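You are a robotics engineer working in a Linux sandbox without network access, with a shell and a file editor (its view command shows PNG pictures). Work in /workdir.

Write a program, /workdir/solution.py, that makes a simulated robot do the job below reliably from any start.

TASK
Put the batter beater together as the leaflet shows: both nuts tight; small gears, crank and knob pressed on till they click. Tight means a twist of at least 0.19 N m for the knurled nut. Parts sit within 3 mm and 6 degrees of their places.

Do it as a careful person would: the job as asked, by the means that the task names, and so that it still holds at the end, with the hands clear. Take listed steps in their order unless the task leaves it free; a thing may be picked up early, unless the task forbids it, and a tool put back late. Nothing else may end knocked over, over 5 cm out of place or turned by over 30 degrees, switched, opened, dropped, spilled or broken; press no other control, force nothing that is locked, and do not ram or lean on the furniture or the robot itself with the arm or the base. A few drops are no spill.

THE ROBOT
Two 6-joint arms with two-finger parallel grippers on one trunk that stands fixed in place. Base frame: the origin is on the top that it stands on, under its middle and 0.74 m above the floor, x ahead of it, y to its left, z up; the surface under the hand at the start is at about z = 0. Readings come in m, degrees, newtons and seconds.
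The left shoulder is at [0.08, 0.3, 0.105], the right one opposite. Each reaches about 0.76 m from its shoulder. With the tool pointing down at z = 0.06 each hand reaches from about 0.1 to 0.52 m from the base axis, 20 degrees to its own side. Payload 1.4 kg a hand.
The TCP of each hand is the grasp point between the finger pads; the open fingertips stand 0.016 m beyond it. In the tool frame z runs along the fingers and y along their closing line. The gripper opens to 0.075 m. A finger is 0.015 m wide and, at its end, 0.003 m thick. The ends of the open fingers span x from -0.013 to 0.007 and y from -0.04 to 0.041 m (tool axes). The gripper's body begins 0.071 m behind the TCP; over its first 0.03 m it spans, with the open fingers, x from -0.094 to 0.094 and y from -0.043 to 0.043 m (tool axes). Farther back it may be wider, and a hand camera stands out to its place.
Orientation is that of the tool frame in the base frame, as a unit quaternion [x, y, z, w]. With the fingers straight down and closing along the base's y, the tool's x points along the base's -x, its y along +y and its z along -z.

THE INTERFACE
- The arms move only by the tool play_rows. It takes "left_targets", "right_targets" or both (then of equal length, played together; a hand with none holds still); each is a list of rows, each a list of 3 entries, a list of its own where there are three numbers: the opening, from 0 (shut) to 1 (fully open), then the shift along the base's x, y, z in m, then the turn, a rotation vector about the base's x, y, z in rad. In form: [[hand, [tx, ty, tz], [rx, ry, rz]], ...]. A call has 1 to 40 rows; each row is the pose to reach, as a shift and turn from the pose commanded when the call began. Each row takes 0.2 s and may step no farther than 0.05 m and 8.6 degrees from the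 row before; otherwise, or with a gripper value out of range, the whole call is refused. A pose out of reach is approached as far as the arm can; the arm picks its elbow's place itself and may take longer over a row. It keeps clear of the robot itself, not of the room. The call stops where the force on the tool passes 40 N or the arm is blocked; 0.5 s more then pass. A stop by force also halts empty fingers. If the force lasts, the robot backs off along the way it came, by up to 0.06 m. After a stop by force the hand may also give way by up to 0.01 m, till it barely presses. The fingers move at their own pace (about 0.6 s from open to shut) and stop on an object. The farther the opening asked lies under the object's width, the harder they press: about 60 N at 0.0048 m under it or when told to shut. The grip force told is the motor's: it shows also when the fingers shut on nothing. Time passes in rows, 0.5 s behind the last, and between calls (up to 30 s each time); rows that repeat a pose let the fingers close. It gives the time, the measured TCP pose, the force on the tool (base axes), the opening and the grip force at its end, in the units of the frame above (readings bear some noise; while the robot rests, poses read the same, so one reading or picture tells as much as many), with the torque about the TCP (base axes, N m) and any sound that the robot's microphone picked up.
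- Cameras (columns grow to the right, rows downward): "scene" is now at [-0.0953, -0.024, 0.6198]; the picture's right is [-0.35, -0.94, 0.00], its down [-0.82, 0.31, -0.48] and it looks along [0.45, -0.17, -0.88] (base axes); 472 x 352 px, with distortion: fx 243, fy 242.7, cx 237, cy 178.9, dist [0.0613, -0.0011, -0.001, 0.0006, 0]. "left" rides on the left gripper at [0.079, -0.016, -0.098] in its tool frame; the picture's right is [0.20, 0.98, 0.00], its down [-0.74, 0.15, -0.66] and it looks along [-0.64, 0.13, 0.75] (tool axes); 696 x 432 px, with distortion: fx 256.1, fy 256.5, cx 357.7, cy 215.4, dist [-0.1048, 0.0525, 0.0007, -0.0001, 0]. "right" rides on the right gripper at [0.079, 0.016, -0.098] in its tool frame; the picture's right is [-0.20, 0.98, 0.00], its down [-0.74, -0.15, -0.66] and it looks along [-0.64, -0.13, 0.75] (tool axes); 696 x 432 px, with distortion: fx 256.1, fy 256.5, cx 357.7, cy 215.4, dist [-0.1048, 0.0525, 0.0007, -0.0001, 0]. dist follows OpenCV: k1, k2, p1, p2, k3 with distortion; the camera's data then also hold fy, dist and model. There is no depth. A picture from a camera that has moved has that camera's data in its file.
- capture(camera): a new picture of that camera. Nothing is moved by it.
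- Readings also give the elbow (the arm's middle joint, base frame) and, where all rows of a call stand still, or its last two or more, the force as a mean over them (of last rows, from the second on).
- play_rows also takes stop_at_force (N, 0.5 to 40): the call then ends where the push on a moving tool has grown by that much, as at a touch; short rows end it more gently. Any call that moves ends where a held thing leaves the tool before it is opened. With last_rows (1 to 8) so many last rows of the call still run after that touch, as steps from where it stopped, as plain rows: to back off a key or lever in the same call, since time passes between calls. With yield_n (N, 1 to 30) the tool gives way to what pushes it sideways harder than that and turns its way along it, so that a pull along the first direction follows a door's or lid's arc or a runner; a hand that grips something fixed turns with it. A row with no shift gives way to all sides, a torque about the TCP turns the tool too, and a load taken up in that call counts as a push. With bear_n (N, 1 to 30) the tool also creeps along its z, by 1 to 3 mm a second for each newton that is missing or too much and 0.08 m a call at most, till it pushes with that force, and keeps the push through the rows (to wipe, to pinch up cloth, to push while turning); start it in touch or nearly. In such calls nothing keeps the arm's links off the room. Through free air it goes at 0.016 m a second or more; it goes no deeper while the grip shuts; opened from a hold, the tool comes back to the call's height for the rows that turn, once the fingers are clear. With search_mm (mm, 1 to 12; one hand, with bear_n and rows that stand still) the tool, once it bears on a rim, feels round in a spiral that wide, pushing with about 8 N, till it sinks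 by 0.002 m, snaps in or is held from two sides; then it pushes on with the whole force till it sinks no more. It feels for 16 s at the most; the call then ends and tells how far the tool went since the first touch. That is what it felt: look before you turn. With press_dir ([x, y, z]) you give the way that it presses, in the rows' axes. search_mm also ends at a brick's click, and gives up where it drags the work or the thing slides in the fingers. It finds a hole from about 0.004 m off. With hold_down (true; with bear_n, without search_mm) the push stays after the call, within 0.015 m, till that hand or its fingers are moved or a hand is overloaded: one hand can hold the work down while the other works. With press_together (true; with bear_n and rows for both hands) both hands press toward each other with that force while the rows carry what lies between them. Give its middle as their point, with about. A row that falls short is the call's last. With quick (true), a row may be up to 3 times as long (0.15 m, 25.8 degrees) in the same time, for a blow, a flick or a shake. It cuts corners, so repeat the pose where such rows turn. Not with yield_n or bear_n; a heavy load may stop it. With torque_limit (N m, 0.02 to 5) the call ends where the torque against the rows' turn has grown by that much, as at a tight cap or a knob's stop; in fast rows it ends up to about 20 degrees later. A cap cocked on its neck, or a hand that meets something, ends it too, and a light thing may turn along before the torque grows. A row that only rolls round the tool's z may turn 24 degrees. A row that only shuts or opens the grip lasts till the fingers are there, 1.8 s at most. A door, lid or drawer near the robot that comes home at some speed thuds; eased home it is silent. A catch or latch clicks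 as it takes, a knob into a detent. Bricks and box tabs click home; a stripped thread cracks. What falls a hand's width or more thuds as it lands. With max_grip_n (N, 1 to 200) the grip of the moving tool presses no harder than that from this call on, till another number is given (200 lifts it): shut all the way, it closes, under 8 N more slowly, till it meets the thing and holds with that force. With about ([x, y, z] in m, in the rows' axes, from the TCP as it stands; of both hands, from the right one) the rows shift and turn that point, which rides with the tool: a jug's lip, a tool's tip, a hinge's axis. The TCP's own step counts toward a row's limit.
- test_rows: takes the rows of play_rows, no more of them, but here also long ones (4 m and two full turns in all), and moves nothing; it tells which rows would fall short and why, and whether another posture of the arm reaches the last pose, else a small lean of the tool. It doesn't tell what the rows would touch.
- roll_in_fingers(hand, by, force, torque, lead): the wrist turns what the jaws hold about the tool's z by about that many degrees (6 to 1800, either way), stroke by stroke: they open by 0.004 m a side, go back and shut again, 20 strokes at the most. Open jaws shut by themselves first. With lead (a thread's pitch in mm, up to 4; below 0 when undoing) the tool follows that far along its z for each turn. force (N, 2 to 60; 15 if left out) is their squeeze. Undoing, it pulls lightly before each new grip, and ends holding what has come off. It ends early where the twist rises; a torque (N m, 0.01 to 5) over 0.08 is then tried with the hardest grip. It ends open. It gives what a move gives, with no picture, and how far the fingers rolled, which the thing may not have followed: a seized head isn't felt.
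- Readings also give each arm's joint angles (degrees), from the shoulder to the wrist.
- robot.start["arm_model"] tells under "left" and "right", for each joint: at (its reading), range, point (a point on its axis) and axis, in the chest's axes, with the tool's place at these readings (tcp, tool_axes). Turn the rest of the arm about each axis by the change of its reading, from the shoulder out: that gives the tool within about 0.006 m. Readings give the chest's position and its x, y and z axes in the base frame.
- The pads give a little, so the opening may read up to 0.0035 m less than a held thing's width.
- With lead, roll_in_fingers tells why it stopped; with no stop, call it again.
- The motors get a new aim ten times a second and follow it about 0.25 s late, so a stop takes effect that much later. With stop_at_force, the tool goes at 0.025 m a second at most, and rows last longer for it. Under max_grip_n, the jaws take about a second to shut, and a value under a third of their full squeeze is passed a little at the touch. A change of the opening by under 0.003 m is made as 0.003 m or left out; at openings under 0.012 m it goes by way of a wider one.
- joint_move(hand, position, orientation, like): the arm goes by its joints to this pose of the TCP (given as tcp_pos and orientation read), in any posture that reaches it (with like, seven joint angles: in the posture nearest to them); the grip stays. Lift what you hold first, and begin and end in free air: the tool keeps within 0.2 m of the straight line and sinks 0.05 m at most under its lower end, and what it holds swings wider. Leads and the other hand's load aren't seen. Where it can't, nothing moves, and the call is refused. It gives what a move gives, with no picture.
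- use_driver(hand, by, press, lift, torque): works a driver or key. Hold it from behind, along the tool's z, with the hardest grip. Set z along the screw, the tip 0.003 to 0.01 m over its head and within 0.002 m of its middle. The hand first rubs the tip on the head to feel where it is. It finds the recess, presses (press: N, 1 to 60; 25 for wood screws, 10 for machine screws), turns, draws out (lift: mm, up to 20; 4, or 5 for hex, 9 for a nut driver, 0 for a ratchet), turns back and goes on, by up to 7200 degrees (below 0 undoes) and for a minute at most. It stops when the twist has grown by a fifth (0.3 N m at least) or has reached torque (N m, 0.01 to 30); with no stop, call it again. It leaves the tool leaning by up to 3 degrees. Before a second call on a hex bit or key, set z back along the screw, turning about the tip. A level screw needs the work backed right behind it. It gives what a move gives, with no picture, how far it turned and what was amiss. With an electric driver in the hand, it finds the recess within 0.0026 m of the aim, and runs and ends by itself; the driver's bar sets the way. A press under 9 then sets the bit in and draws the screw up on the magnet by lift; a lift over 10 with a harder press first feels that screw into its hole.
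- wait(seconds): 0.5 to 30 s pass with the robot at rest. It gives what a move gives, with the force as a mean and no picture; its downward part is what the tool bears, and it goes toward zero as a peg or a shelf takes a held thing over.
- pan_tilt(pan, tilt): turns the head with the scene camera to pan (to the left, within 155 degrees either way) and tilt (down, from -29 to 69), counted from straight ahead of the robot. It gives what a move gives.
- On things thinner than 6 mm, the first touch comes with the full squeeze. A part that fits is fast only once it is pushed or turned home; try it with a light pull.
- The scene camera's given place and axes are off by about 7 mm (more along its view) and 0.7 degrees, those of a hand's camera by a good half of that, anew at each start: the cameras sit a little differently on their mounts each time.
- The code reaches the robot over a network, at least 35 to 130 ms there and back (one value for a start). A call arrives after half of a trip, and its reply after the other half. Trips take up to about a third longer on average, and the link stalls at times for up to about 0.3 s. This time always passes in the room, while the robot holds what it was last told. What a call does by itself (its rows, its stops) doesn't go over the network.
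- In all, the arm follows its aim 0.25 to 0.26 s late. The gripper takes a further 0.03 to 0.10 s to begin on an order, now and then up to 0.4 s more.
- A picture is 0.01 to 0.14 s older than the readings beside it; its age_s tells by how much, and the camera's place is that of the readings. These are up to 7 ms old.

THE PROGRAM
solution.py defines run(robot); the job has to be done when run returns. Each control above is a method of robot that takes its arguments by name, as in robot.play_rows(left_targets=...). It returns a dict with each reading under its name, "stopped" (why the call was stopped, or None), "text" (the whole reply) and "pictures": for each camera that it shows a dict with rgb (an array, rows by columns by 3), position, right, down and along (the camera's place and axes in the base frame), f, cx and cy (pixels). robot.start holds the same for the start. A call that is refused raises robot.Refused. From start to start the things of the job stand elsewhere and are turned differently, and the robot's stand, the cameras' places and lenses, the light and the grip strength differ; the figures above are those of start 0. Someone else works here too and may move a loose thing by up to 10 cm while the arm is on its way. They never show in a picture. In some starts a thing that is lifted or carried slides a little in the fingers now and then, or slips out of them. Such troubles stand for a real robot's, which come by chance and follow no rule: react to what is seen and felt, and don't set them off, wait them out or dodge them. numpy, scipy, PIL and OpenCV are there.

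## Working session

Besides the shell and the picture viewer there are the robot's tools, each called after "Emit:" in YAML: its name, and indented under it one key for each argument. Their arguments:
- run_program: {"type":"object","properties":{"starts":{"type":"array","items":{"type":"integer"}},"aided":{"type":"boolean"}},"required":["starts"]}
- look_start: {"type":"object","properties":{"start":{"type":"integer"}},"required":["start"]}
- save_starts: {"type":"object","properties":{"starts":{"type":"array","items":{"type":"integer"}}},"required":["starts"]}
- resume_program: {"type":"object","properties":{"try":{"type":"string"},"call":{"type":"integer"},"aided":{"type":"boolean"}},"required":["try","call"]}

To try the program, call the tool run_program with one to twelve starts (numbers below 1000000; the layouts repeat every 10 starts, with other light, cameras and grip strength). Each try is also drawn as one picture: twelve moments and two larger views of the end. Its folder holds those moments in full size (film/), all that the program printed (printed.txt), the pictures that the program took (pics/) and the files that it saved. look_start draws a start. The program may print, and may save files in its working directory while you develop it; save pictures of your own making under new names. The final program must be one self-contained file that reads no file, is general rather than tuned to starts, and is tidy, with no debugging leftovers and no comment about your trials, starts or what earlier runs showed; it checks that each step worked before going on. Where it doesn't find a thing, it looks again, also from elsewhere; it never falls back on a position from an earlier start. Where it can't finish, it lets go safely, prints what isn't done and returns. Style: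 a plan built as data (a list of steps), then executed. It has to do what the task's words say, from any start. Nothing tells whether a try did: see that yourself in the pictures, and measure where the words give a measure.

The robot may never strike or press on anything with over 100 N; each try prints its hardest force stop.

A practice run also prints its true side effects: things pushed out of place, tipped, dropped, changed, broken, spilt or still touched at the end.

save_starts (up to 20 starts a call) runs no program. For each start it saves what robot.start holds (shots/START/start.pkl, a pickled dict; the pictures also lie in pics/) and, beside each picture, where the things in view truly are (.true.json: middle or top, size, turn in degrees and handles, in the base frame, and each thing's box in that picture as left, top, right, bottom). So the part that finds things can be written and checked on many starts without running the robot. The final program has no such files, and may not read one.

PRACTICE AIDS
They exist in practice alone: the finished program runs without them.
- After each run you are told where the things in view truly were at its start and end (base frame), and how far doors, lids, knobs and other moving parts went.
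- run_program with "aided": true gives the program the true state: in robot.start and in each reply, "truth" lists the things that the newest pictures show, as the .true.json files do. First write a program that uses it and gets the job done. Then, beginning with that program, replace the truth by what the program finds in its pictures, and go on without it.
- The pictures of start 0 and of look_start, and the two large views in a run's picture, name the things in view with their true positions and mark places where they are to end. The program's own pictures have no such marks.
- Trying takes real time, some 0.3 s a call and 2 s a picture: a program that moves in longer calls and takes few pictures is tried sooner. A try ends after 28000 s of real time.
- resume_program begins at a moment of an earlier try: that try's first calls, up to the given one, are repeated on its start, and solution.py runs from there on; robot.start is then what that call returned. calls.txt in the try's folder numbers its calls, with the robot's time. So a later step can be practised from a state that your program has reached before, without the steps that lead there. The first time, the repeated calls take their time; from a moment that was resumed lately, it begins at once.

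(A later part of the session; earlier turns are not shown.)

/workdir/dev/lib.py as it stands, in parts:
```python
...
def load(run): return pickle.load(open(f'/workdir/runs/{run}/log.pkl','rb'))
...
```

```bash
cd /workdir; cat src/d_vision.py; sed -n 1,230p src/b1_solids.py
```

```text
# ---------------------------------------------------------------- pictures and fitting

class Picture:
    """One camera's picture with its lens, and what the arms did when it was taken."""

    def __init__(self, camera, data):
        self.camera, self.joints, self.gaps = camera, {}, {}
        self.rgb = np.asarray(data["rgb"], np.uint8)
        self.size = np.array(self.rgb.shape[1::-1])
        self.focal = np.array([data["f"], data.get("fy", data["f"])])
        self.centre = np.array([data["cx"], data["cy"]])
        self.lens = np.array(data.get("dist", np.zeros(5)), float)
        self.pose = shift(data["position"])
        self.pose[:3, :3] = Rotation.from_matrix(np.c_[data["right"], data["down"], data["along"]]).as_matrix()
        self.slopes = self.features = None
        self.blockers = np.zeros((0, FACES, 4))

    def pixels(self, local):
        """Pixels of points given in the camera's frame; points out of its sight land outside."""
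        flat = local[..., :2] / np.maximum(local[..., 2:], 1e-3)
        flat = flat / np.maximum(1, np.linalg.norm(flat, axis=-1, keepdims=True) / 2)
        a, b = flat[..., 0], flat[..., 1]
        k1, k2, p1, p2, k3 = self.lens
        square = a * a + b * b
        scale = 1 + square * (k1 + square * (k2 + square * k3))
        bent = [a * scale + 2 * p1 * a * b + p2 * (square + 2 * a * a),
                b * scale + p1 * (square + 2 * b * b) + 2 * p2 * a * b]
        return np.where(local[..., 2:] > 0.01, np.stack(bent, axis=-1) * self.focal + self.centre, -1e3)

    def project(self, points):
        return self.pixels(carry(inv(self.pose), points))

    def rays(self, pixels):
        """Directions in the camera's frame, with a depth of one."""
        matrix = np.array([[self.focal[0], 0, self.centre[0]], [0, self.focal[1], self.centre[1]], [0, 0, 1]])
        flat = cv2.undistortPointsIter(np.array(pixels, float).reshape(-1, 1, 2), matrix, self.lens, None, None,
                                       (cv2.TERM_CRITERIA_COUNT, 15, 0))[:, 0]
        return np.c_[flat, np.ones(len(flat))]

    def shows(self, pixels, margin=4):
        return ((pixels > margin) & (pixels < self.size - 1 - margin)).all(axis=-1)

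    def covered(self, solids, margin):
        """Which pixels show one of the solids, or lie within a margin of those."""
        grid = np.mgrid[2:self.size[1]:4, 2:self.size[0]:4][::-1].reshape(2, -1).T
        mask = hidden(self.pose[:3, 3], carry(self.pose, self.rays(grid)), solids).reshape(len(range(2, self.size[1], 4)), -1)
        mask = cv2.resize(np.uint8(mask), tuple(self.size), interpolation=cv2.INTER_NEAREST)
        return cv2.dilate(mask, cv2.getStructuringElement(cv2.MORPH_ELLIPSE, (2 * margin + 1,) * 2)) > 0

    def prepare(self):
        """Colour gradients, and a map of edge directions that is alike for faint and strong edges."""
        if self.slopes is None:
            image = cv2.GaussianBlur(self.rgb.astype(np.float32), (0, 0), 0.6)
            image *= 130 / max(np.percentile(image, 70), 1)
            self.slopes = [cv2.Scharr(image, cv2.CV_32F, dx, 1 - dx) / 32 for dx in (1, 0)]
            across, down = self.slopes
            xx, yy, xy = (cv2.GaussianBlur((a * b).sum(axis=2), (0, 0), 0.6)
                          for a, b in ((across, across), (down, down), (across, down)))
            scale = 0.5 * (xx + yy) + 0.5 * cv2.dilate(xx + yy, np.ones((3, 3), np.uint8)) + 25
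            self.grain = np.dstack([(xx - yy) / scale, 2 * xy / scale])

    def agreement(self, pixels, normals):
        """From -1 to 1: how well the picture has an edge with that normal at those pixels."""
        self.prepare()
        grain = sample(self.grain, pixels)
        return grain[..., 0] * (normals[:, 0] ** 2 - normals[:, 1] ** 2) + 2 * grain[..., 1] * normals.prod(axis=1)

    def crossings(self, pixels, normals, reach):
        """Offsets in pixels and strengths of the clearest edges along each normal."""
        self.prepare()
        offsets = np.arange(-reach - 0.5, reach + 0.6, 0.5)
        line = pixels[:, None] + offsets[:, None] * normals[:, None]
        tangents = (normals @ [[0, 1], [-1, 0]])[:, None]
        across, down = (sum(sample(slope, line + k * tangents) for k in (-1, 0, 1)) / 3 for slope in self.slopes)
        nx, ny = normals.T[:, :, None, None]
        strength = np.linalg.norm(across * nx + down * ny, axis=2)
        skew = np.linalg.norm(across * ny - down * nx, axis=2)[:, 1:-1]
        before, here, after = strength[:, :-2], strength[:, 1:-1], strength[:, 2:]
        place = offsets[1:-1] + 0.25 * (before - after) / np.minimum(before - 2 * here + after, -1e-6)
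        clear = np.maximum(here ** 2 - 2 * skew ** 2 - 2, 0) / (here ** 2 + 30) * ((here > before) & (here >= after))
        best = np.argsort(-clear * np.exp(-0.5 * (offsets[1:-1] / reach) ** 2), axis=1)[:, :4]
        return np.take_along_axis(place.clip(-99, 99), best, 1), np.take_along_axis(clear, best, 1)


def sample(image, pixels):
    """Bilinear values of an image at an array of pixels."""
    flat = pixels.reshape(-1, 2).astype(np.float32)
    grid = np.vstack([flat, np.zeros((-len(flat) % 1024, 2), np.float32)]).reshape(-1, 1024, 2)
    values = cv2.remap(image, grid, None, cv2.INTER_LINEAR) if len(flat) else image[:0]
    return values.reshape((-1,) + image.shape[2:])[:len(flat)].reshape(pixels.shape[:-1] + image.shape[2:])


class Fit:
    """Finds the poses of cameras and things that best explain the edges in some pictures.

    A frame is a list of factors: fixed poses, and small motions that are linear in the unknowns.
    The unknowns are scaled so that each is expected within about one of zero.
    """

    SPACING = 0.01

    def __init__(self):
        self.x = np.zeros(0)
        self.views, self.things = [], []
        self.information = None

    def loose(self, spread, joint=None):
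        """A factor that moves by the six spreads (or the columns of a matrix) given, or about a joint's axis."""
        basis = np.asarray(spread, float)
        if joint is not None:
            basis = np.eye(6)[:, [3 + JOINT_AXES[joint]]] * basis
        elif basis.ndim == 1:
            basis = np.diag(basis)[:, basis > 0]
        index = len(self.x) + np.arange(basis.shape[1])
        self.x = np.r_[self.x, np.zeros(len(index))]
        return basis, index

    def motion(self, factor):
        basis, index = factor
        return basis @ self.x[index]

    def evaluate(self, frame):
        """A frame's pose, and its twist in the base frame for each unknown."""
        pose, twists = np.eye(4), np.zeros((6, len(self.x)))
        for factor in frame:
            if isinstance(factor, tuple):
                motion = self.motion(factor)
                pose = pose @ shift(motion[:3])
                twists[:, factor[1]] += adjoint(pose) @ factor[0]
                pose = pose @ turn(motion[3:])
            else:
                pose = pose @ factor
        return pose, twists

    def pose(self, frame):
        return self.evaluate(frame)[0]

    def view(self, picture, frame):
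        """Adds a picture with its camera's frame."""
        self.views.append((picture, frame))

    def thing(self, shape, frame, trust=1.0, only=None):
        """Adds a thing, seen by all pictures or only by some, and returns its number."""
        self.things.append((shape, frame, trust, only))
        return len(self.things) - 1

    def attention(self, points):
        """How much edges at these points of the room count."""
        return 1.0

    def trace(self, wanted):
        """For each picture and wanted thing: the visible edge points and how the unknowns move them."""
        placed = [self.evaluate(frame) for _, frame, _, _ in self.things]
        for picture, frame in self.views:
            camera, camera_twists = self.evaluate(frame)
            picture.pose, eye, back = camera, camera[:3, 3], inv(camera)
            present = [k for k, thing in enumerate(self.things) if thing[3] is None or picture in thing[3]]
            bulky = [k for k in present if isinstance(self.things[k][0], Shape)]
            sight = {k: carry(placed[k][0], self.things[k][0].middle) - eye for k in bulky}
            width = {k: np.arcsin(min(1, self.things[k][0].radius / np.linalg.norm(sight[k]))) for k in bulky}
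            for number in (k for k in wanted if k in present):
                (shape, _, trust, _), (pose, twists) = self.things[number], placed[number]
                if number in bulky and angle_between(sight[number], camera[:3, 2]) > 65 * DEG + width[number]:
                    continue
                rows = shape.edges(carry(inv(pose), eye), self.SPACING)
                points = carry(pose, rows[:, :3])
                keep = picture.shows(picture.pixels(carry(back, points)))
                if number in bulky:
                    solids = [moved_solids(self.things[k][0].solids, placed[k][0]) for k in bulky
                              if angle_between(sight[k], sight[number]) < width[k] + width[number]]
                    keep[keep] = ~hidden(eye, points[keep], np.concatenate([picture.blockers] + solids))
                if keep.sum() < 3:
                    continue
                rows, points = rows[keep], points[keep]
                pixels = picture.pixels(carry(back, points))
                lens = (picture.pixels(carry(back, points + 1e-5 * np.eye(3)[:, None])) - pixels).transpose(1, 2, 0) / 1e-5
                along = np.einsum("nij,nj->ni", lens, rows[:, 3:6] @ pose[:3, :3].T)
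                density = np.linalg.norm(along, axis=1) / np.linalg.norm(lens[:, 0], axis=1)
                yield dict(picture=picture, thing=number, pixels=pixels, rows=rows,
                           normals=unit(along) @ [[0, 1], [-1, 0]],
                           weights=trust * rows[:, 6] * np.minimum(density, 1) * self.attention(points),
                           lens=np.concatenate([lens, np.cross(points[:, None], lens)], axis=2),
                           twists=twists - camera_twists)

    def seek(self, numbers, index, rng, tries=1500, width=1.3):
        """Moves some unknowns to where these things' outlines agree best with the pictures; tells how well."""
        traces = list(self.trace(numbers))
        total = sum(len(trace["pixels"]) for trace in traces)
        parts = []
        for trace in traces:
            some = slice(None, None, 1 + total // 500)
            parts.append((trace, some, trace["lens"][some] @ trace["twists"][:, index]))
        if not parts:
            return 0.0
        mass = sum(trace["weights"][some].sum() for trace, some, _ in parts)
        guesses = np.vstack([np.zeros(len(index)), width * rng.standard_normal((tries, len(index))) - self.x[index]])
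        for scatter in (0.3, 0.15, 0.07, 0.03, 0):
            score = -0.004 * np.sum((guesses + self.x[index]) ** 2, axis=1)
            for trace, some, moves in parts:
                pixels = trace["pixels"][some] + np.tensordot(guesses, moves, (1, 2))
                score += trace["picture"].agreement(pixels, trace["normals"][some]) @ trace["weights"][some] / mass
            best = guesses[np.argsort(-score)[:tries // 75]]
            guesses = np.vstack([best, best.repeat(14, axis=0) + scatter * rng.standard_normal((14 * len(best), len(index)))])
        self.x[index] += best[0]
        return score.max()

    def refine(self, numbers=None, reaches=(3, 1.5), extra=None):
        """Draws the outlines onto the nearest edges; extra gives further information and its pull."""
        numbers = range(len(self.things)) if numbers is None else numbers
        for reach in reaches:
            prior, pull = np.eye(len(self.x)), -self.x
            if extra:
                more = extra(self)
                prior, pull = prior + more[0], pull + more[1]
            groups = []
            for trace in self.trace(numbers):
                used = np.flatnonzero(np.abs(trace["twists"]).sum(axis=0) > 1e-12)
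                moves = np.einsum("ni,nij->nj", trace["normals"], trace["lens"])
                groups.append((used, trace["twists"][:, used], moves, trace["weights"],
                               *trace["picture"].crossings(trace["pixels"], trace["normals"], reach + 1)))
            step = np.zeros(len(self.x))
            for blur in np.geomspace(0.7 * reach, max(0.55, 0.3 * reach), 5):
                information, gradient = prior.copy(), pull.copy()
                for used, twists, moves, weights, places, strengths in groups:
                    likely = strengths * np.exp(-0.5 * ((places - (moves @ (twists @ step[used]))[:, None]) / blur) ** 2)
                    likely *= (weights / (likely.sum(axis=1) + 0.15) / (blur ** 2 + 0.5))[:, None]
                    information[np.ix_(used, used)] += twists.T @ (moves.T * likely.sum(axis=1)) @ moves @ twists
                    gradient[used] += twists.T @ (moves.T @ (likely * places).sum(axis=1))
                step = np.linalg.solve(information, gradient)
            self.x += step
            self.information = information

    def support(self, number):
        """How well a thing's outline is borne out (0 to 1), and how much of it is in sight."""
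        total = mass = 0.0
        for trace in self.trace([number]):
            places, strengths = trace["picture"].crossings(trace["pixels"], trace["normals"], 1.5)
            total += (strengths * np.exp(-0.5 * (places / 0.9) ** 2)).max(axis=1) @ trace["weights"]
            mass += trace["weights"].sum()
        return total / max(mass, 1e-9), mass

    def doubt(self, frame, other, point):
        """Covariance of where a point of one frame lies against another frame."""
        (pose, twists), (_, others) = self.evaluate(frame), self.evaluate(other)
        twists = twists - others
        moves = twists[:3] + np.cross(twists[3:].T, carry(pose, point)).T
        return moves @ np.linalg.solve(self.information, moves.T)


# ---------------------------------------------------------------- solid models

FACES = 20


def hull(points):
    """A convex solid as a fixed number of bounding planes."""
    planes = np.unique(ConvexHull(points).equations.round(7), axis=0)
    return planes[np.arange(FACES) % len(planes)]


def hidden(eye, points, solids):
    """Which points lie behind one of the convex solids."""
    if not len(solids) or not len(points):
        return np.zeros(len(points), bool)
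    planes = solids.reshape(-1, 4).astype(np.float32)
    rays = points - eye
    rays = (rays - 0.4 * MM * unit(rays)).astype(np.float32)
    slope = planes[:, :3] @ rays.T + np.float32(1e-12)
    reach = (-(planes[:, :3] @ eye + planes[:, 3]).astype(np.float32)[:, None] / slope).reshape(len(solids), FACES, -1)
    slope = slope.reshape(reach.shape)
    enter = np.where(slope < 0, reach, 0).max(axis=1)
    leave = np.where(slope > 0, reach, 1).min(axis=1)
    return (np.maximum(enter, 0) < np.minimum(leave, 1)).any(axis=0)


def moved_solids(solids, pose):
    return solids @ inv(pose)


def box_corners(low, high):
    return np.array(list(itertools.product(*zip(low, high))), float)


def thinned(points, cell):
    """One of the points for each cell of a grid."""
    return points[np.unique((points / cell).round(), axis=0, return_index=True)[1]]


def fill(low, high):
    """Spheres, as rows of middle and radius, that about fill a box."""
    low, high = np.array(low), np.array(high)
    radius = (high - low).min() / 2
    counts = 1 + np.ceil((high - low - 2 * radius) / (1.4 * radius) - 0.01).astype(int)
    grid = [np.linspace(a + radius, b - radius, count) for a, b, count in zip(low, high, counts)]
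    return np.array([(*middle, 1.15 * radius) for middle in itertools.product(*grid)])


class Round:
    """An upright piece, given in mm: a profile of (radius, height) swept round a point or a rectangle.

    The kind "hole" only has rims, "wall" is a thin shell, and "room" takes up space without an outline.
    Corners of the profile that are named in unseen make no edge in a picture.
    """

    def __init__(self, profile, at=(0, 0), half=(0, 0), kind="solid", unseen=()):
        self.profile, self.unseen = np.array(profile, float) * MM, unseen
        self.at, self.half, self.kind = np.array(at) * MM, np.array(half) * MM, kind
        ends = self.profile[[0, -1]] * [0, 1]
        self.sides = unit(np.diff(np.vstack([ends[0], self.profile, ends[1]]), axis=0))

    def outline(self, radius, step):
        """Points of the core, outward directions, for the cross-section of this radius."""
        count = max(3, int(radius * np.pi / 2 / step))
        cores, outs = [], []
        for quarter, corner in enumerate(([1, 1], [-1, 1], [-1, -1], [1, -1])):
            angles = (quarter + (np.arange(count) + 0.5) / count) * np.pi / 2
            cores.append(np.tile(self.half * corner, (count, 1)))
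            outs.append(np.c_[np.cos(angles), np.sin(angles)])
            out = np.round([np.cos((quarter + 1) * np.pi / 2), np.sin((quarter + 1) * np.pi / 2)])
            run = np.abs(out[::-1]) * self.half
            along = np.linspace(-1, 1, int(1.2 * run.sum() / step))
            cores.append(out * self.half + along[:, None] * run)
            outs.append(np.tile(out, (len(along), 1)))
        return np.vstack(cores) + self.at, np.vstack(outs)

    def edges(self, eye, step):
        """Rows of point, direction, weight and place in the profile for what may show as an edge."""
        rows = [np.zeros((0, 8))]
        if self.kind == "room":
            return rows[0]
        for index, (radius, height) in enumerate(self.profile):
            if index in self.unseen:
                continue
            core, out = self.outline(radius, step)
            flat = core + radius * out
            away, above = np.sum((eye[:2] - flat) * out, axis=1), eye[2] - height
            below_side, above_side = self.sides[index:index + 2]
            first, second = (side[1] * away - side[0] * above > 0 for side in (below_side, above_side))
            bend = below_side[0] * above_side[1] - below_side[1] * above_side[0]
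            if self.kind == "hole":
                weight = np.full(len(flat), float((above > 0) == (index > 0)))
            else:
                weight = (first != second) * (bend > 0) + (first & second) * (abs(bend) > 0.5) * 0.4
            rows.append(np.c_[flat, np.full(len(flat), height), -out[:, 1], out[:, 0], 0 * weight, weight,
                              np.full(len(flat), index)][weight > 0])
        if self.kind != "hole":
            rows += self.flanks(eye, step)
        return np.vstack(rows)

    def flanks(self, eye, step):
        rows = []
        corners = np.unique(box_corners(-self.half, self.half), axis=0)
        for index, (low, high) in enumerate(zip(self.profile, self.profile[1:])):
            rise = high - low
            count = int(round(np.linalg.norm(rise) / step))
            if rise[1] < 0.5 * MM or not count or {index, index + 1} <= set(self.unseen):
                continue
            share = (np.arange(count) + 0.5) / count
            section = low + share[:, None] * rise
            for corner in corners:
                toward = eye[:2] - self.at - corner
                cosine = (low[0] + rise[0] / rise[1] * (eye[2] - low[1])) / np.linalg.norm(toward)
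                if abs(cosine) >= 1:
                    continue
                for angle in heading(toward) + np.arccos(cosine) * np.array([1, -1]):
                    out = np.array([np.cos(angle), np.sin(angle)])
                    if (out * corner >= 0).all():
                        rest = np.tile([*unit(np.r_[rise[0] * out, rise[1]]), 1], (count, 1))
                        rows.append(np.c_[self.at + corner + section[:, :1] * out, section[:, 1], rest, index + share])
        return rows

    def solids(self):
        """Convex solids just inside the piece, for what it hides."""
        if self.kind in ("hole", "room"):
            return []
        angles = (np.arange(16) + 0.5) * np.pi / 8
        out = np.c_[np.cos(angles), np.sin(angles)]
        core = self.at + np.sign(out) * self.half
        solids = []
        for low, high in zip(self.profile, self.profile[1:]):
            if high[1] - low[1] < 1.1 * MM:
                continue
            ends = [(low[0] - 0.2 * MM, low[1] + 0.1 * MM), (high[0] - 0.2 * MM, high[1] - 0.1 * MM)]
            rings = np.array([np.c_[core + (r - cut) * out, np.full(16, z)] for r, z in ends for cut in (0, 0.5 * MM)])
            if self.kind == "wall":
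                solids += [hull(rings[:, [k - 1, k]].reshape(-1, 3)) for k in range(16)]
            else:
                solids.append(hull(rings[::2].reshape(-1, 3)))
        return solids

    def surface(self):
        """Points on the skin, for keeping clear of it."""
        if self.kind == "hole":
            return np.zeros((0, 3))
        step = np.clip(0.08 * (self.half.max() + self.profile[:, 0].max()), 2.5 * MM, 5 * MM)
        path = self.profile if self.kind == "wall" else np.vstack([self.profile[0] * [0, 1], self.profile,
                                                                   self.profile[-1] * [0, 1]])
        points = []
        for low, high in zip(path, path[1:]):
            for radius, height in np.linspace(low, high, 2 + int(np.linalg.norm(high - low) / step)):
                core, out = self.outline(radius, step)
                points.append(np.c_[core + radius * out, np.full(len(out), height)])
        if self.half.all():
            grid = [np.linspace(a - h, a + h, 2 + int(2 * h / step)) for a, h in zip(self.at, self.half)]
            points.append(np.array(list(itertools.product(*grid, self.profile[[0, -1], 1]))))
        return thinned(np.vstack(points), 0.7 * step)


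class Shape:
    """A rigid thing made of upright pieces."""

    def __init__(self, *pieces):
        self.pieces = pieces
        self.solids = np.array([solid for piece in pieces for solid in piece.solids()])
        self.cloud = np.vstack([piece.surface() for piece in pieces])
        self.middle = (self.cloud.min(axis=0) + self.cloud.max(axis=0)) / 2
        self.radius = np.linalg.norm(self.cloud - self.middle, axis=1).max()
        self.sparse = thinned(self.cloud, np.clip(0.1 * self.radius, 3 * MM, 12 * MM))
        self.height = self.cloud[:, 2].max()
        self.is_round = not any(piece.at.any() or piece.half.any() for piece in pieces)

    def edges(self, eye, spacing):
        """Edge rows as seen from the eye, about this angle apart, with their piece's number."""
        rows = []
        for number, piece in enumerate(self.pieces):
            distance = max(np.linalg.norm(eye - [*piece.at, piece.profile[:, 1].mean()]), 0.08)
            found = piece.edges(eye, spacing * distance)
            rows.append(np.c_[found, np.full(len(found), number)])
        return np.vstack(rows)


class Gripper:
    """The fingers at a given gap and the hand behind them, in the tool's frame."""

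    OUTER_EDGE = np.array([(5.9, 2.74, 14.53), (5.93, 7.62, -12.67), (5.84, 23.63, -50.73), (5.8, 24.5, -71)]) * MM
    FAR_EDGE = np.array([(-6.5, -0.12, 13.11), (-28.13, 0.75, -10.85), (-55.57, 2.86, -40.57), (-84, 4, -71)]) * MM
    TIP_EDGE = np.array([(4.07, 0.1, 14.76), (-6.88, 0.08, 14.07)]) * MM
    SECTIONS = np.array([(16, -5, 0, 2.5), (-12, -29, 0.7, 7.5), (-51, -65, 2.9, 23.7), (-71, -84, 3.5, 24.5)]) * MM
    MIDDLE = 0.6 * MM * Y
    BODY = (((-0.094, -0.043, -0.102), (0.007, 0.043, -0.068)), ((-0.08, -0.036, -0.2), (-0.008, 0.036, -0.1)))
    CAMERA = (((0.062, -0.034, -0.126), (0.098, 0.034, -0.086)), ((-0.01, -0.02, -0.15), (0.07, 0.02, -0.11)))

    def __init__(self, gap):
        self.lines, pieces = [], [box_corners(*box) for box in self.BODY]
        for side in (1, -1):
            outer, far, tip = ((edge + gap / 2 * Y) * [1, side, 1] + self.MIDDLE
                               for edge in (self.OUTER_EDGE, self.FAR_EDGE, self.TIP_EDGE))
            self.lines += [outer[:2], outer[1:3], far[:2], far[1:3], tip]
            rings = [[(x, side * (y + gap / 2), z) for x in (6 * MM, back) for y in (inner, outside)]
                     for z, back, inner, outside in self.SECTIONS] + self.MIDDLE
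            pieces += [rings[k:k + 2].reshape(-1, 3) for k in range(3)]
        self.solids = np.array([hull(piece) for piece in pieces])
        self.spheres = np.vstack([fill(*box) for box in self.BODY + self.CAMERA] + [self.finger(gap, side) for side in (1, -1)])

    def finger(self, gap, side):
        spheres = []
        for z in np.array([14.6, 12, 8.7, 4.7, 0, -5.5, -12, -19, -27, -37, -49, -62]) * MM:
            back, inner, outer = (np.interp(-z, -self.SECTIONS[:, 0], column) for column in self.SECTIONS.T[1:])
            spheres.append(fill((back, gap / 2 + inner, z - (outer - inner) / 2), (6 * MM, gap / 2 + outer, z + (outer - inner) / 2)))
        return np.vstack(spheres) * [1, side, 1, 1] + np.r_[self.MIDDLE, 0]

    def edges(self, eye, spacing):
        rows = []
        for number, (start, end) in enumerate(self.lines):
            share = np.linspace(0.06, 0.94, 14)
            rows.append(np.c_[start + share[:, None] * (end - start), np.tile([*unit(end - start), 1], (14, 1)),
                              share, np.full(14, number)])
        return np.vstack(rows)


@functools.lru_cache(maxsize=None)
def gripper_at(tenths):
    return Gripper(tenths * 0.1 * MM)


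def gripper(gap):
    return gripper_at(round(gap / (0.1 * MM)))
```

```bash
cd /workdir; cat runs/015_start1/log.txt | cut -c1-190 | sed -n 1,140p
```

```text
[52 t81 r131] SAVED survey
[52 t81 r131] lacks []
[52 t81 r131] STEP pot
[52 t81 r132] TAKE pot right p40 w2.0 at [266.1 232.9  42.3] up 1.00
[55 t120 r151]   glance pot 1.33 moved [ 0.3 -0.3  0. ] [-0.1 -0.   0.8] cams r[-0.1  0.3 -0.1] | 
[57 t124 r154]   poise 1x miss 2.0 -> 0.2 h [5.8] bias [ 0.01 -0.15 -0.1   0.1   0.03  0.09]
[58 t126 r155]   dip left 4.3 dq [ 0.    0.49 -0.69  0.58  0.    0.  ]
[59 t127 r156]   took gap 2.7 off [3.2 0.  2.9] [0.  0.3 0.1]
[61 t129 r158]   glance pot 1.49 moved [ 0.8 -1.  -0.5] [-4.3 -1.4 -1.4] cams r[0. 0. 0.] | 
[65 t142 r176]   glance pot 1.32 moved [-0.2 -0.  -0.7] [0.3 1.  0. ] cams l[ 0.7 -0.7  0.5] r[-0.6  2.3 -0.2] | sta0.95
[69 t157 r190]   poise 4x miss 4.1 -> 0.7 h [7.7 9.5] bias [-0.1  -0.27 -0.16 -0.18 -0.43  0.13]
[71 t157 r192]   glance pot 1.34 moved [ 0.1 -0.1  0.1] [-0.1  0.   0.1] cams l[ 0.8 -0.7  0.7] r[-0.4  1.8 -0.1] | sta1.09
[75 t172 r207]   poise 4x miss 1.2 -> 2.5 h [7.  9.4] bias [-0.09 -0.24 -0.31 -0.07 -0.48  0.13]
[77 t172 r209]   glance pot 1.34 moved [ 0.1 -0.   0. ] [-0.  0.  0.] cams l[ 0.3 -0.9  0.9] r[-0.3  1.8  0.2] | sta1.11
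[81 t187 r224]   poise 4x miss 2.3 -> 0.6 h [ 8.3 10.3] bias [ 0.01 -0.18 -0.33 -0.11 -0.51  0.13]
[83 t187 r226]   glance pot 1.36 moved [-0.1  0.  -0.2] [ 1.4 -2.1  0.2] cams l[ 0.3 -0.8  0.6] r[-0.5  1.7  0.5] | sta1.08
[86 t198 r237]   poise 3x miss 2.3 -> 0.4 h [7.2 9. ] bias [-0.1  -0.2  -0.21 -0.18 -0.51  0.05]
[87 t200 r238]   dip left 0.9 dq [ 0.18  2.54  0.05 -0.04 -0.01 -0.2 ]
[87 t200 r238]   height 74.5 of 80.8 [ 0.1 -0.8 73.7] [-0.7 -0.5  0.2]
[88 t204 r243]   height 2.5 of 80.8 [-1.4  0.7  1.9] [-0.   0.4 -0.2]
[89 t205 r245]   push [-0. -0. -2.] () moved [-0.5  0.  -0.2] F [-0.1, 1.1, -1.4] M [-0.09, -0.1, -0.04]
[93 t207 r249]   glance pot 1.42 moved [ 0.1 -0.9  0.1] [-0.2  0.1  0.2] cams l[-0.3 -0.3  0. ] r[ 0.4 -0.4  0.2] | sta0.94
[93 t207 r249] CHECK pot [ 0.1 -0.9  0.1] [-0.2  0.1  0.2] pot[319, -69, 59]y-87.0t0
[93 t207 r249] SAVED pot
[93 t207 r249] STEP first beater
[94 t218 r261] TAKE beater right p20 w11.7 at [ 353.3 -484.1   56.9] up 1.00
[97 t224 r267]   glance beater 1.35 moved [-0.1  0.   0. ] [ 0.1 -0.   0. ] cams r[-0.  -0.  -0.2] | 
[101 t236 r274]   poise 3x miss 1.4 -> 0.4 h [9.3] bias [ 0.06 -0.03 -0.16 -0.13  0.08  0.11]
[102 t238 r274]   dip left 0.3 dq [-0.03  1.53  0.05 -0.11  0.01 -0.  ]
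[103 t239 r275]   took gap 10.6 off [0.6 0.  0.1] [0.  0.2 0. ]
[105 t240 r278]   glance beater 1.35 moved [ 0.2 -0.1 -1.2] [ 0.1 -0.4 -0.1] cams r[0. 0. 0.] | 
[109 t254 r299]   glance beater 1.29 moved [-0.5 -0.1  0.5] [-0.2  0.2  0. ] cams l[-0.8  0.7 -0.7] r[ 0.4 -0.7  0.5] | sta0.92 pot1.22
[113 t270 r314]   poise 4x miss 4.6 -> 1.4 h [8.4] bias [ 0.12 -0.21 -0.03 -0.22  0.21  0.09]
[115 t270 r316]   glance beater 1.21 moved [-0.2 -0.   0.3] [ 0.1  0.4 -0. ] cams l[-0.6  0.3 -0.7] r[ 0.  -0.4  0.4] | sta0.93 pot1.16
[116 t274 r321]   poise 1x miss 1.0 -> 0.4 h [9.4] bias [ 0.11 -0.26  0.06 -0.26  0.24  0.14]
[118 t274 r323]   glance beater 1.23 moved [0.2 0.  0.1] [ 0.  -0.2 -0. ] cams l[-0.7  0.6 -0.7] r[ 0.6 -0.9  0.3] | sta0.88 pot1.12
[119 t276 r325]   dip left 2.5 dq [ 0.16  2.58 -0.05 -0.03 -0.03  0.03]
[119 t276 r325]   height 49.5 of 55.0 [-0.6  0.2 49.5] [-0.4 -0.1  0.1]
[120 t278 r329]   height 0.8 of 55.0 [-0.3  1.5  0.8] [ 0.2  0.3 -0.1]
[121 t280 r332]   push [-0. -0. -2.] () moved [-0.5  0.  -0.4] F [0.0, -0.7, 0.7] M [-0.01, -0.02, 0.0]
[125 t282 r335]   glance beater 1.06 moved [-0.2  0.6  0.6] [ 0.1 -0.2 -0. ] cams l[-0.6  0.7 -0.7] r[ 0.5 -0.7  0.9] | sta0.92 pot1.14
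[125 t282 r335] CHECK first beater [-0.2  0.6  0.6] [ 0.1 -0.2 -0. ] stand[319, -69, 82]y-88.0t0 beater[321, -102, 77]y24.0t0 beater[490, -480, 57]y-90.0t0
[125 t282 r335] SAVED first beater
[125 t282 r335] STEP second beater
[126 t292 r344] TAKE beater right p30 w11.7 at [ 484.9 -484.6   56.9] up 1.00
[129 t297 r348]   glance beater 1.55 moved [-1.2 -0.1 -0. ] [ 0.2 -0.   0. ] cams r[ 0.3 -0.   0.2] | 
[131 t302 r351]   poise 1x miss 1.5 -> 0.6 h [6.4] bias [ 0.08 -0.15 -0.07  0.04  0.14  0.15]
[132 t304 r352]   dip left 3.4 dq [ 0.    0.41 -0.07  0.16 -0.    0.  ]
[133 t305 r352]   took gap 10.8 off [1.2 0.  3.2] [0.1 0.4 0.2]
[135 t306 r354]   glance beater 1.67 moved [-2.6 -0.2 -1.1] [-0.3 -0.2  0.2] cams r[0. 0. 0.] | 
[139 t316 r368]   glance beater 1.49 moved [ 0.2  0.1 -0.1] [ 0.1  0.  -0.1] cams l[ 0.6 -0.1 -0.6] r[-0.4  0.   0.1] | sta0.86 pot1.26 bea1.08
[142 t328 r379]   poise 3x miss 6.1 -> 0.4 h [8.] bias [-0.02 -0.24 -0.05 -0.17  0.03  0.08]
[144 t328 r381]   glance beater 1.37 moved [ 0.1  0.1 -0.2] [ 0.1 -0.2 -0.1] cams l[ 0.  -0.  -0.6] r[-0.3  0.2  0. ] | sta0.87 pot1.30 bea1.15
[148 t343 r396]   poise 4x miss 1.1 -> 0.7 h [8.8] bias [-0.06 -0.14 -0.25 -0.18  0.1   0.12]
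[150 t343 r398]   glance beater 1.33 moved [ 0.1  0.  -0.1] [ 0.1 -0.  -0.1] cams l[ 0.3  0.1 -0.2] r[-0.6  0.3  0.1] | sta0.87 pot1.32 bea1.16
[151 t345 r400]   dip left 1.3 dq [-0.05  2.6  -0.12 -0.14 -0.09  0.02]
[151 t345 r400]   height 48.3 of 55.0 [ 0.4  0.3 48.3] [-0.4 -0.7  0.1]
[152 t348 r404]   height 1.0 of 55.0 [-2.3  0.5  1. ] [ 0.4 -0.   0.2]
[153 t349 r406]   push [-0. -0. -2.] () moved [ 0.1 -0.8 -0.3] F [-0.4, -1.2, -0.7] M [0.02, -0.02, 0.02]
[157 t352 r409]   glance beater 0.99 moved [-0.8  0.1 -0.1] [-0.2  0.3  0. ] cams l[0.1 0.1 0.1] r[ 0.  -0.   0.2] | sta0.86 pot1.36 bea0.94
[157 t352 r409] CHECK second beater [-0.8  0.1 -0.1] [-0.2  0.3  0. ] stand[319, -69, 82]y-88.0t0 beater[321, -102, 77]y24.0t0 beater[318, -37, 77]y-27.0t0
[157 t352 r409] SAVED second beater
[157 t352 r409] STEP bridge
[158 t358 r413] TAKE bridge left p30 w44.0 at [427.6 152.1  28.1] up 1.00
[161 t365 r420]   glance bridge 1.31 moved [0.2 0.3 0. ] [ 0.   0.1 -0. ] cams l[ 0.2 -0.1  0. ] | 
[165 t377 r427]   poise 3x miss 4.1 -> 0.9 h [8.4] bias [-0.12 -0.07 -0.07 -0.11 -0.01 -0.03]
[166 t379 r428]   dip left -0.1 dq [-0.1   1.25  0.07 -0.04  0.09 -0.24]
[167 t380 r429]   took gap 43.7 off [ 0.8 -0.  -0.5] [ 0.   0.  -0.2]
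[169 t381 r431]   glance bridge 1.21 moved [-1.2 -0.1 -1.5] [ 0.4 -0.3 -0. ] cams l[0. 0. 0.] | 
[173 t389 r443]   glance bridge 0.97 moved [-0.  -0.   0.1] [-0.3 -0.1  0.2] cams l[-1.  -0.9 -0.5] r[0.4 0.3 0.3] | sta0.96 pot1.31 bea0.85 bea0.71
[177 t404 r459]   poise 4x miss 6.9 -> 1.6 h [10.4  7.4] bias [-0.06 -0.16 -0.43 -0.33  0.23  0.03]
[179 t404 r461]   glance bridge 0.95 moved [0.  0.  0.1] [-0.1  0.   0. ] cams l[-1.1 -0.4 -0.8] r[0.6 0.2 0.3] | sta0.93 pot1.27 bea0.82 bea0.78
[183 t419 r478]   poise 4x miss 1.7 -> 1.2 h [9.5 6.7] bias [-0.13 -0.3  -0.2  -0.53  0.12 -0.  ]
[185 t419 r480]   glance bridge 0.92 moved [0. 0. 0.] [-0.1  0.   0. ] cams l[-1.  -0.5 -0.5] r[0.4 0.1 0.4] | sta0.91 pot1.27 bea0.81 bea0.64
[186 t422 r482]   dip left 4.3 dq [ 0.06  1.72 -0.5   0.4  -0.07  0.06]
[186 t422 r482]   height 49.6 of 52.6 [-0.7  1.  48.9] [-0.1  0.5  0.1]
[189 t423 r485]   glance bridge 0.90 moved [-0.  0. -0.] [-0.1  0.   0. ] cams l[-1.  -1.1 -0.6] r[0.5 0.3 0.2] | sta0.94 pot1.27 bea0.76 bea0.65
[193 t438 r500]   poise 4x miss 3.2 -> 1.5 h [9.7 7.2] bias [-0.08 -0.4  -0.29 -0.47  0.12 -0.08]
[195 t438 r502]   glance bridge 0.94 moved [-0. -0.  0.] [0. 0. 0.] cams l[-0.7 -0.4 -0.7] r[0.4 0.1 0.3] | sta0.92 pot1.28 bea0.74 bea0.74
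[197 t446 r510]   poise 2x miss 1.6 -> 0.5 h [12.   8.3] bias [-0.12 -0.19 -0.33 -0.44  0.12 -0.03]
[199 t446 r512]   glance bridge 0.95 moved [0.6 0.  3.3] [0.1 0.2 0.1] cams l[-0.7 -0.2 -0.6] r[0.6 0.1 0.4] | sta0.97 pot1.34 bea0.75 bea0.71
[200 t448 r514]   dip left 3.3 dq [ 0.14  1.33  0.07 -0.07 -0.    0.07]
[200 t448 r514]   height 48.1 of 52.6 [ 0.5  0.8 47.9] [-0.   0.1  0.1]
[201 t451 r518]   height 1.3 of 52.6 [0.7 0.1 1. ] [ 0.4 -0.2  0. ]
[202 t452 r519]   push [-0. -0. -2.] () moved [ 0.7  0.8 -0.4] F [-0.9, 1.4, -0.6] M [-0.04, -0.02, -0.03]
[206 t455 r523]   glance bridge 1.24 moved [-0.1 -0.  -0.2] [ 0.9 -0.1 -0. ] cams l[-1.1 -1.1 -0.3] r[0.9 0.3 0.1] | sta0.96 pot1.22 bea1.04 bea0.88
[206 t455 r523] CHECK bridge [-0.1 -0.  -0.2] [ 0.9 -0.1 -0. ] bridge[319, -69, 123]y-88.0t1
[206 t455 r523] SAVED bridge
[206 t455 r523] STEP first small gear
[207 t463 r530] TAKE small gear right p10 w14.8 at [148.3 -35.6   9. ] up 1.00
[210 t467 r534]   glance small gear 1.05 moved [-0.2  0.6 -0. ] [-0.1  0.8  0. ] cams r[ 0.1 -0.   0.2] | 
[213 t475 r539]   poise 2x miss 4.0 -> 0.8 h [9.1] bias [-0.16 -0.08  0.01 -0.06  0.07  0.03]
[214 t477 r540]   dip left 0.6 dq [-0.    1.84  0.04 -0.05 -0.   -0.  ]
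[215 t478 r541]   took gap 13.3 off [-0.4  0.   0.7] [-0.   0.1  0.1]
[217 t479 r544]   glance small gear 0.75 moved [-1.3 -0.1 -1.3] [-0.9  4.2  0.3] cams r[0. 0. 0.] | 
[221 t490 r560]   glance small gear 0.58 moved [-0.3  0.1  0.4] [-0.7 -2.2  0.1] cams l[-0.2 -0.5 -0.8] r[0.2 0.  0.3] | sta0.88 pot1.35 bea0.79 bea0.63 bri1.00
[223 t498 r568]   poise 2x miss 3.6 -> 0.5 h [7.6] bias [-0.07 -0.01 -0.09 -0.1  -0.08 -0.06]
[225 t498 r570]   glance small gear 0.58 moved [-0.1  0.2  0. ] [-1.3  0.6 -0.1] cams l[-0.3 -0.1 -0.7] r[-0.1 -0.1  0.3] | sta0.97 pot1.25 bea1.13 bea0.62 bri1.04
[226 t502 r575]   poise 1x miss 1.8 -> 0.5 h [9.2] bias [-0.03 -0.03 -0.06 -0.11 -0.08  0.02]
[228 t502 r577]   glance small gear 0.58 moved [-0.1 -0.1  0.3] [-0.1  0.3  0.3] cams l[-0.6 -0.4 -0.8] r[ 0.1 -0.2  0.4] | sta0.96 pot1.33 bea0.99 bea0.79 bri1.06
[232 t517 r593]   poise 4x miss 1.0 -> 0.7 h [8.7] bias [-0.1  -0.09 -0.03 -0.11 -0.07 -0.03]
[234 t517 r595]   glance small gear 0.61 moved [-0.  -0.  -0.1] [0.1 0.9 0. ] cams l[-0.8 -0.3 -0.7] r[ 0.3 -0.3  0.1] | sta0.91 pot1.31 bea1.01 bea0.64 bri1.02
[235 t521 r599]   poise 1x miss 1.6 -> 0.3 h [8.5] bias [-0.11 -0.14 -0.05 -0.12 -0.06  0.  ]
[236 t523 r601]   dip left 0.5 dq [-0.17  2.77  0.04  0.03 -0.11 -0.  ]
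[236 t523 r601]   height 5.7 of 13.2 [0.5 0.2 5.7] [-1.1 -0.7 -0.1]
[237 t524 r604]   push [-0. -0. -6.] () moved [-1.1  0.2 -3.7] F [0.6, 0.6, 1.7] M [-0.02, -0.01, 0.01]
[238 t526 r606]   push [ -0.  -0. -12.] () moved [-0.4  1.3 -0.9] F [2.0, 1.4, 9.6] M [0.0, 0.01, 0.02]
[239 t527 r608] TEXT play_rows heard: snap
[239 t527 r608]   push [ -0.  -0. -18.] () moved [-0.   0.3 -0.8] F [-0.1, 0.7, 17.4] M [0.02, 0.02, 0.03]
[240 t529 r610] TEXT play_rows 
[240 t529 r610]   push [ -0.  -0. -24.] () moved [ 0.4 -0.4  0.1] F [-1.4, -0.8, 20.6] M [0.07, -0.02, 0.02]
[241 t530 r612]   push [ -0.  -0. -30.] () moved [-1.5  0.3 -3.9] F [0.3, -1.2, 25.4] M [0.08, -0.04, -0.01]
[242 t531 r614]   push [ -0.  -0. -36.] () moved [ 0.7  0.7 -0.6] F [-0.2, -0.9, 32.9] M [0.05, -0.09, 0.02]
[242 t531 r614]   height -4.0 of 13.2 [-2.1 -1.7 -4. ] [-2.8 -1.4  0.3]
[243 t533 r616]   push [-0. -0. -2.] () moved [-0.1 -1.3  3.6] F [-2.6, -2.1, 1.9] M [0.02, 0.03, 0.03]
[247 t535 r620]   glance small gear 0.95 moved [0.  0.7 0. ] [ 0.1 -0.3 -0. ] cams l[-0.9 -0.6 -1. ] r[ 0.1 -0.2  0.2] | sta0.75 pot1.42 bea0.51 bea0.62 bri0.96
[247 t535 r620] CHECK first small gear [0.  0.7 0. ] [ 0.1 -0.3 -0. ] bridge[318, -69, 123]y-88.0t3 gear[321, -102, 130]y-87.0t0
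[247 t535 r620] SAVED first small gear
[247 t535 r620] STEP second small gear
[248 t543 r626] TAKE small gear right p10 w14.8 at [ 187.5 -227.7    9. ] up 1.00
[251 t547 r629]   glance small gear 1.06 moved [ 0.2  1.3 -0.1] [-0.1  0.8  0. ] cams r[ 0.  -0.1  0.3] | 
[254 t555 r634]   poise 2x miss 10.8 -> 1.1 h [9.] bias [-0.3  -0.02 -0.06 -0.27 -0.05 -0.14]
[255 t557 r635]   dip left 0.3 dq [ 0.06  3.78  0.03 -0.02 -0.04  0.1 ]
[256 t558 r636]   took gap 12.9 off [0.1 0.  0.3] [0.2 0.  0. ]
[258 t560 r639]   glance small gear 0.67 moved [-1.6  0.1 -0.5] [-0.   7.6  0. ] cams r[0. 0. 0.] | 
[262 t571 r653]   glance small gear 0.79 moved [ 0.4 -0.  -0.3] [-0.5 -3.6  0.2] cams l[-0.6  0.3 -0.5] r[ 0.7 -0.2 -0.2] | sta0.77 pot1.00 bea0.39 bea0.77 bri0.94 sma0.83
[265 t583 r663]   poise 3x miss 1.9 -> 0.5 h [8.5] bias [-0.12 -0.1   0.05 -0.12  0.01  0.01]
[267 t583 r666]   glance small gear 0.70 moved [-0.6  0.  -0. ] [ 0.3  0.8 -0.1] cams l[-0.8 -0.1 -0.2] r[ 0.4 -0.6 -0.1] | sta0.79 pot1.08 bea0.50 bea0.84 bri0.95 sma0.89
[268 t585 r668]   dip left 1.7 dq [0.11 2.34 0.05 0.16 0.08 0.08]
[268 t585 r668]   height 6.9 of 13.2 [ 0.7 -0.8  6.9] [-1.1 -1.2 -0. ]
[269 t586 r670]   push [-0. -0. -6.] () moved [-0.9  0.1 -5.6] F [0.1, 0.0, 2.7] M [0.04, -0.02, 0.0]
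[270 t588 r671]   push [ -0.  -0. -12.] () moved [0.7 0.5 0.1] F [0.4, 0.1, 9.6] M [-0.01, 0.05, -0.02]
[271 t589 r673] TEXT play_rows heard: snap
[271 t589 r673]   push [ -0.  -0. -18.] () moved [-0.4 -0.1 -1.1] F [-1.5, -2.7, 13.0] M [0.01, -0.04, 0.0]
[272 t591 r675] TEXT play_rows 
[272 t591 r675]   push [ -0.  -0. -24.] () moved [ 1.2 -0.5  0.2] F [-0.8, -0.6, 21.2] M [0.0, -0.03, 0.0]
[273 t592 r677]   push [ -0.  -0. -30.] () moved [-1.3 -0.1 -4.6] F [0.0, -0.5, 23.9] M [0.06, -0.09, -0.01]
[274 t594 r679]   push [ -0.  -0. -36.] () moved [ 1.4 -0.1 -0.1] F [0.7, 1.5, 33.9] M [0.03, -0.06, 0.0]
[274 t594 r679]   height -4.2 of 13.2 [ 0.9 -0.2 -4.2] [-2.3 -2.2 -0. ]
[275 t595 r681]   push [-0. -0. -2.] () moved [-0.2 -1.4  4.3] F [-0.3, 0.4, 2.2] M [-0.02, 0.06, -0.01]
```

```bash
cd /workdir; python3 - <<'E'
import json
for n in (0,1,2):
    t=json.load(open(f'shots/{n}/pics/000_scene.true.json'))
    t=t if isinstance(t,list) else t.get('things',t)
    for x in t:
        if n==0 or 'stand' in x['name']: print(n,json.dumps({k:v for k,v in x.items() if k!='box'})[:220])
E
ls runs/015_start1 | grep -v '^g' | head -30; grep -n "STEP drive" -A32 runs/015_start1/log.txt | cut -c1-170 | grep -v glance
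```

```text
0 {"name": "beater stand", "centre": [0.264, -0.14, 0.082], "size": [0.23, 0.135, 0.164], "yaw": -18.0, "tilt": 0, "foot_top_z": [0.0, 0.164]}
0 {"name": "beating pot", "centre": [0.246, 0.104, 0.043], "size": [0.215, 0.134, 0.085], "yaw": -92.0, "tilt": 0, "foot_top_z": [0.0, 0.085]}
0 {"name": "gear bridge", "centre": [0.432, 0.105, 0.029], "size": [0.212, 0.044, 0.023], "yaw": -90.0, "tilt": 0, "foot_top_z": [0.017, 0.04]}
0 {"name": "drive gear", "centre": [0.395, -0.526, 0.023], "size": [0.045, 0.045, 0.045], "yaw": -6.0, "tilt": 0, "foot_top_z": [0.0, 0.045]}
0 {"name": "gear cover", "centre": [0.508, 0.105, 0.021], "size": [0.212, 0.05, 0.008], "yaw": -90.0, "tilt": 0, "foot_top_z": [0.017, 0.025]}
0 {"name": "wire beater", "centre": [0.314, -0.292, 0.065], "size": [0.042, 0.042, 0.114], "yaw": 141.0, "tilt": 0, "foot_top_z": [0.008, 0.122]}
0 {"name": "spacer sleeve", "centre": [0.175, -0.394, 0.011], "size": [0.015, 0.015, 0.021], "yaw": -179.0, "tilt": 0, "foot_top_z": [0.0, 0.021]}
0 {"name": "wire beater", "centre": [0.491, -0.085, 0.057], "size": [0.042, 0.042, 0.114], "yaw": 42.0, "tilt": 0, "foot_top_z": [0.0, 0.114]}
0 {"name": "spacer sleeve", "centre": [0.242, -0.447, 0.019], "size": [0.015, 0.015, 0.021], "yaw": 54.0, "tilt": 0, "foot_top_z": [0.008, 0.029]}
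0 {"name": "crank arm", "centre": [0.282, -0.569, 0.009], "size": [0.077, 0.021, 0.03], "yaw": 34.0, "tilt": 90, "foot_top_z": [-0.004, 0.022]}
0 {"name": "crank knob", "centre": [0.503, -0.505, 0.012], "size": [0.025, 0.025, 0.039], "yaw": -98.0, "tilt": 83, "foot_top_z": [-0.008, 0.031]}
0 {"name": "small gear", "centre": [0.36, 0.044, 0.009], "size": [0.024, 0.024, 0.018], "yaw": 173.0, "tilt": 0, "foot_top_z": [0.0, 0.019]}
0 {"name": "knurled nut", "centre": [0.417, -0.375, 0.014], "size": [0.024, 0.024, 0.012], "yaw": -174.0, "tilt": 0, "foot_top_z": [0.008, 0.02]}
0 {"name": "small gear", "centre": [0.189, -0.276, 0.009], "size": [0.024, 0.024, 0.018], "yaw": 15.0, "tilt": 0, "foot_top_z": [0.0, 0.019]}
0 {"name": "knurled nut", "centre": [0.545, -0.412, 0.006], "size": [0.024, 0.024, 0.012], "yaw": -141.0, "tilt": 0, "foot_top_z": [0.0, 0.012]}
0 {"name": "short divider", "centre": [0.288, -0.652, 0.051], "size": [0.049, 0.002, 0.077], "yaw": 0.0, "tilt": 0, "foot_top_z": [0.012, 0.089]}
1 {"name": "beater stand", "centre": [0.319, -0.069, 0.082], "size": [0.23, 0.135, 0.164], "yaw": -88.0, "tilt": 0, "foot_top_z": [0.0, 0.164]}
2 {"name": "beater stand", "centre": [0.309, -0.079, 0.082], "size": [0.23, 0.135, 0.164], "yaw": -90.0, "tilt": 0, "foot_top_z": [0.0, 0.164]}
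calls.txt
film
film.png
log.txt
pics
printed.txt
rec.pkl
s0052.pkl
s0093.pkl
s0125.pkl
s0157.pkl
s0206.pkl
s0247.pkl
s0279.pkl
s0312.pkl
s0348.pkl
s0373.pkl
s0446.pkl
solution.py
144:[279 t598 r684] STEP drive gear
145-[280 t608 r692] TAKE drive gear right p20 w17.8 at [ 483.3 -146.9   22.5] up 1.00
147-[287 t625 r702]   poise 3x miss 3.4 -> 0.8 h [10.1] bias [-0.04 -0.08 -0.08 -0.18  0.02 -0.02]
148-[288 t626 r703]   dip left 2.0 dq [ 0.06  1.06  0.06 -0.26  0.03 -0.  ]
149-[289 t627 r704]   took gap 16.9 off [ 1.5 -0.   1.5] [-0.1  0.2  0.1]
152-[298 t649 r725]   poise 3x miss 1.5 -> 0.5 h [7.6] bias [-0.16 -0.27 -0.11 -0.34  0.02  0.07]
154-[303 t660 r737]   poise 3x miss 1.3 -> 0.4 h [9.3] bias [-0.07 -0.35 -0.18 -0.44  0.17  0.06]
156-[306 t663 r742]   dip left 3.6 dq [ 0.19  2.43 -0.24  0.12  0.09  0.06]
157-[306 t663 r742]   height 10.1 of 14.5 [-1.1  0.3 10.1] [-0.1 -0.2  0. ]
158-[307 t664 r744]   height 10.4 of 14.5 [-1.1  1.  10.3] [ 1.5  1.2 -0.1]
159-[308 t665 r746]   push [-0. -0. -2.] () moved [-0.6 -0.4 -0.8] F [0.0, 0.0, -0.7] M [0.0, -0.05, -0.01]
161-[312 t668 r750] CHECK drive gear [-0.1  0.   6.1] [1.3 8.3 0. ] bridge[319, -69, 123]y-88.0t1 gear[319, -72, 147]y-78.0t9 gear[318, -37, 130]y43.0t0 gear[321, -102, 1
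162-[312 t668 r750] SAVED drive gear
163-[312 t668 r750] STEP first sleeve
164-[313 t675 r756] TAKE sleeve right p20 w15.2 at [456.2 -25.3  10.5] up 1.00
166-[320 t691 r767]   poise 3x miss 3.8 -> 1.1 h [8.] bias [ 0.01 -0.2  -0.06 -0.21 -0.05 -0.09]
167-[321 t692 r768]   dip left 5.8 dq [ 0.06  0.3  -0.01 -0.29  0.02 -0.  ]
168-[322 t694 r769]   took gap 14.6 off [ 3.  -0.1  5. ] [-0.5  0.6  0.1]
171-[332 t720 r797]   poise 4x miss 2.8 -> 1.2 h [8.8] bias [-0.07 -0.15  0.1  -0.26  0.08 -0.09]
173-[336 t729 r806]   poise 2x miss 1.2 -> 0.4 h [8.4] bias [-0.17 -0.14  0.02 -0.24 -0.01 -0.14]
175-[339 t733 r812]   poise 1x miss 2.2 -> 0.5 h [9.4] bias [-0.2  -0.14  0.08 -0.25 -0.   -0.16]
```

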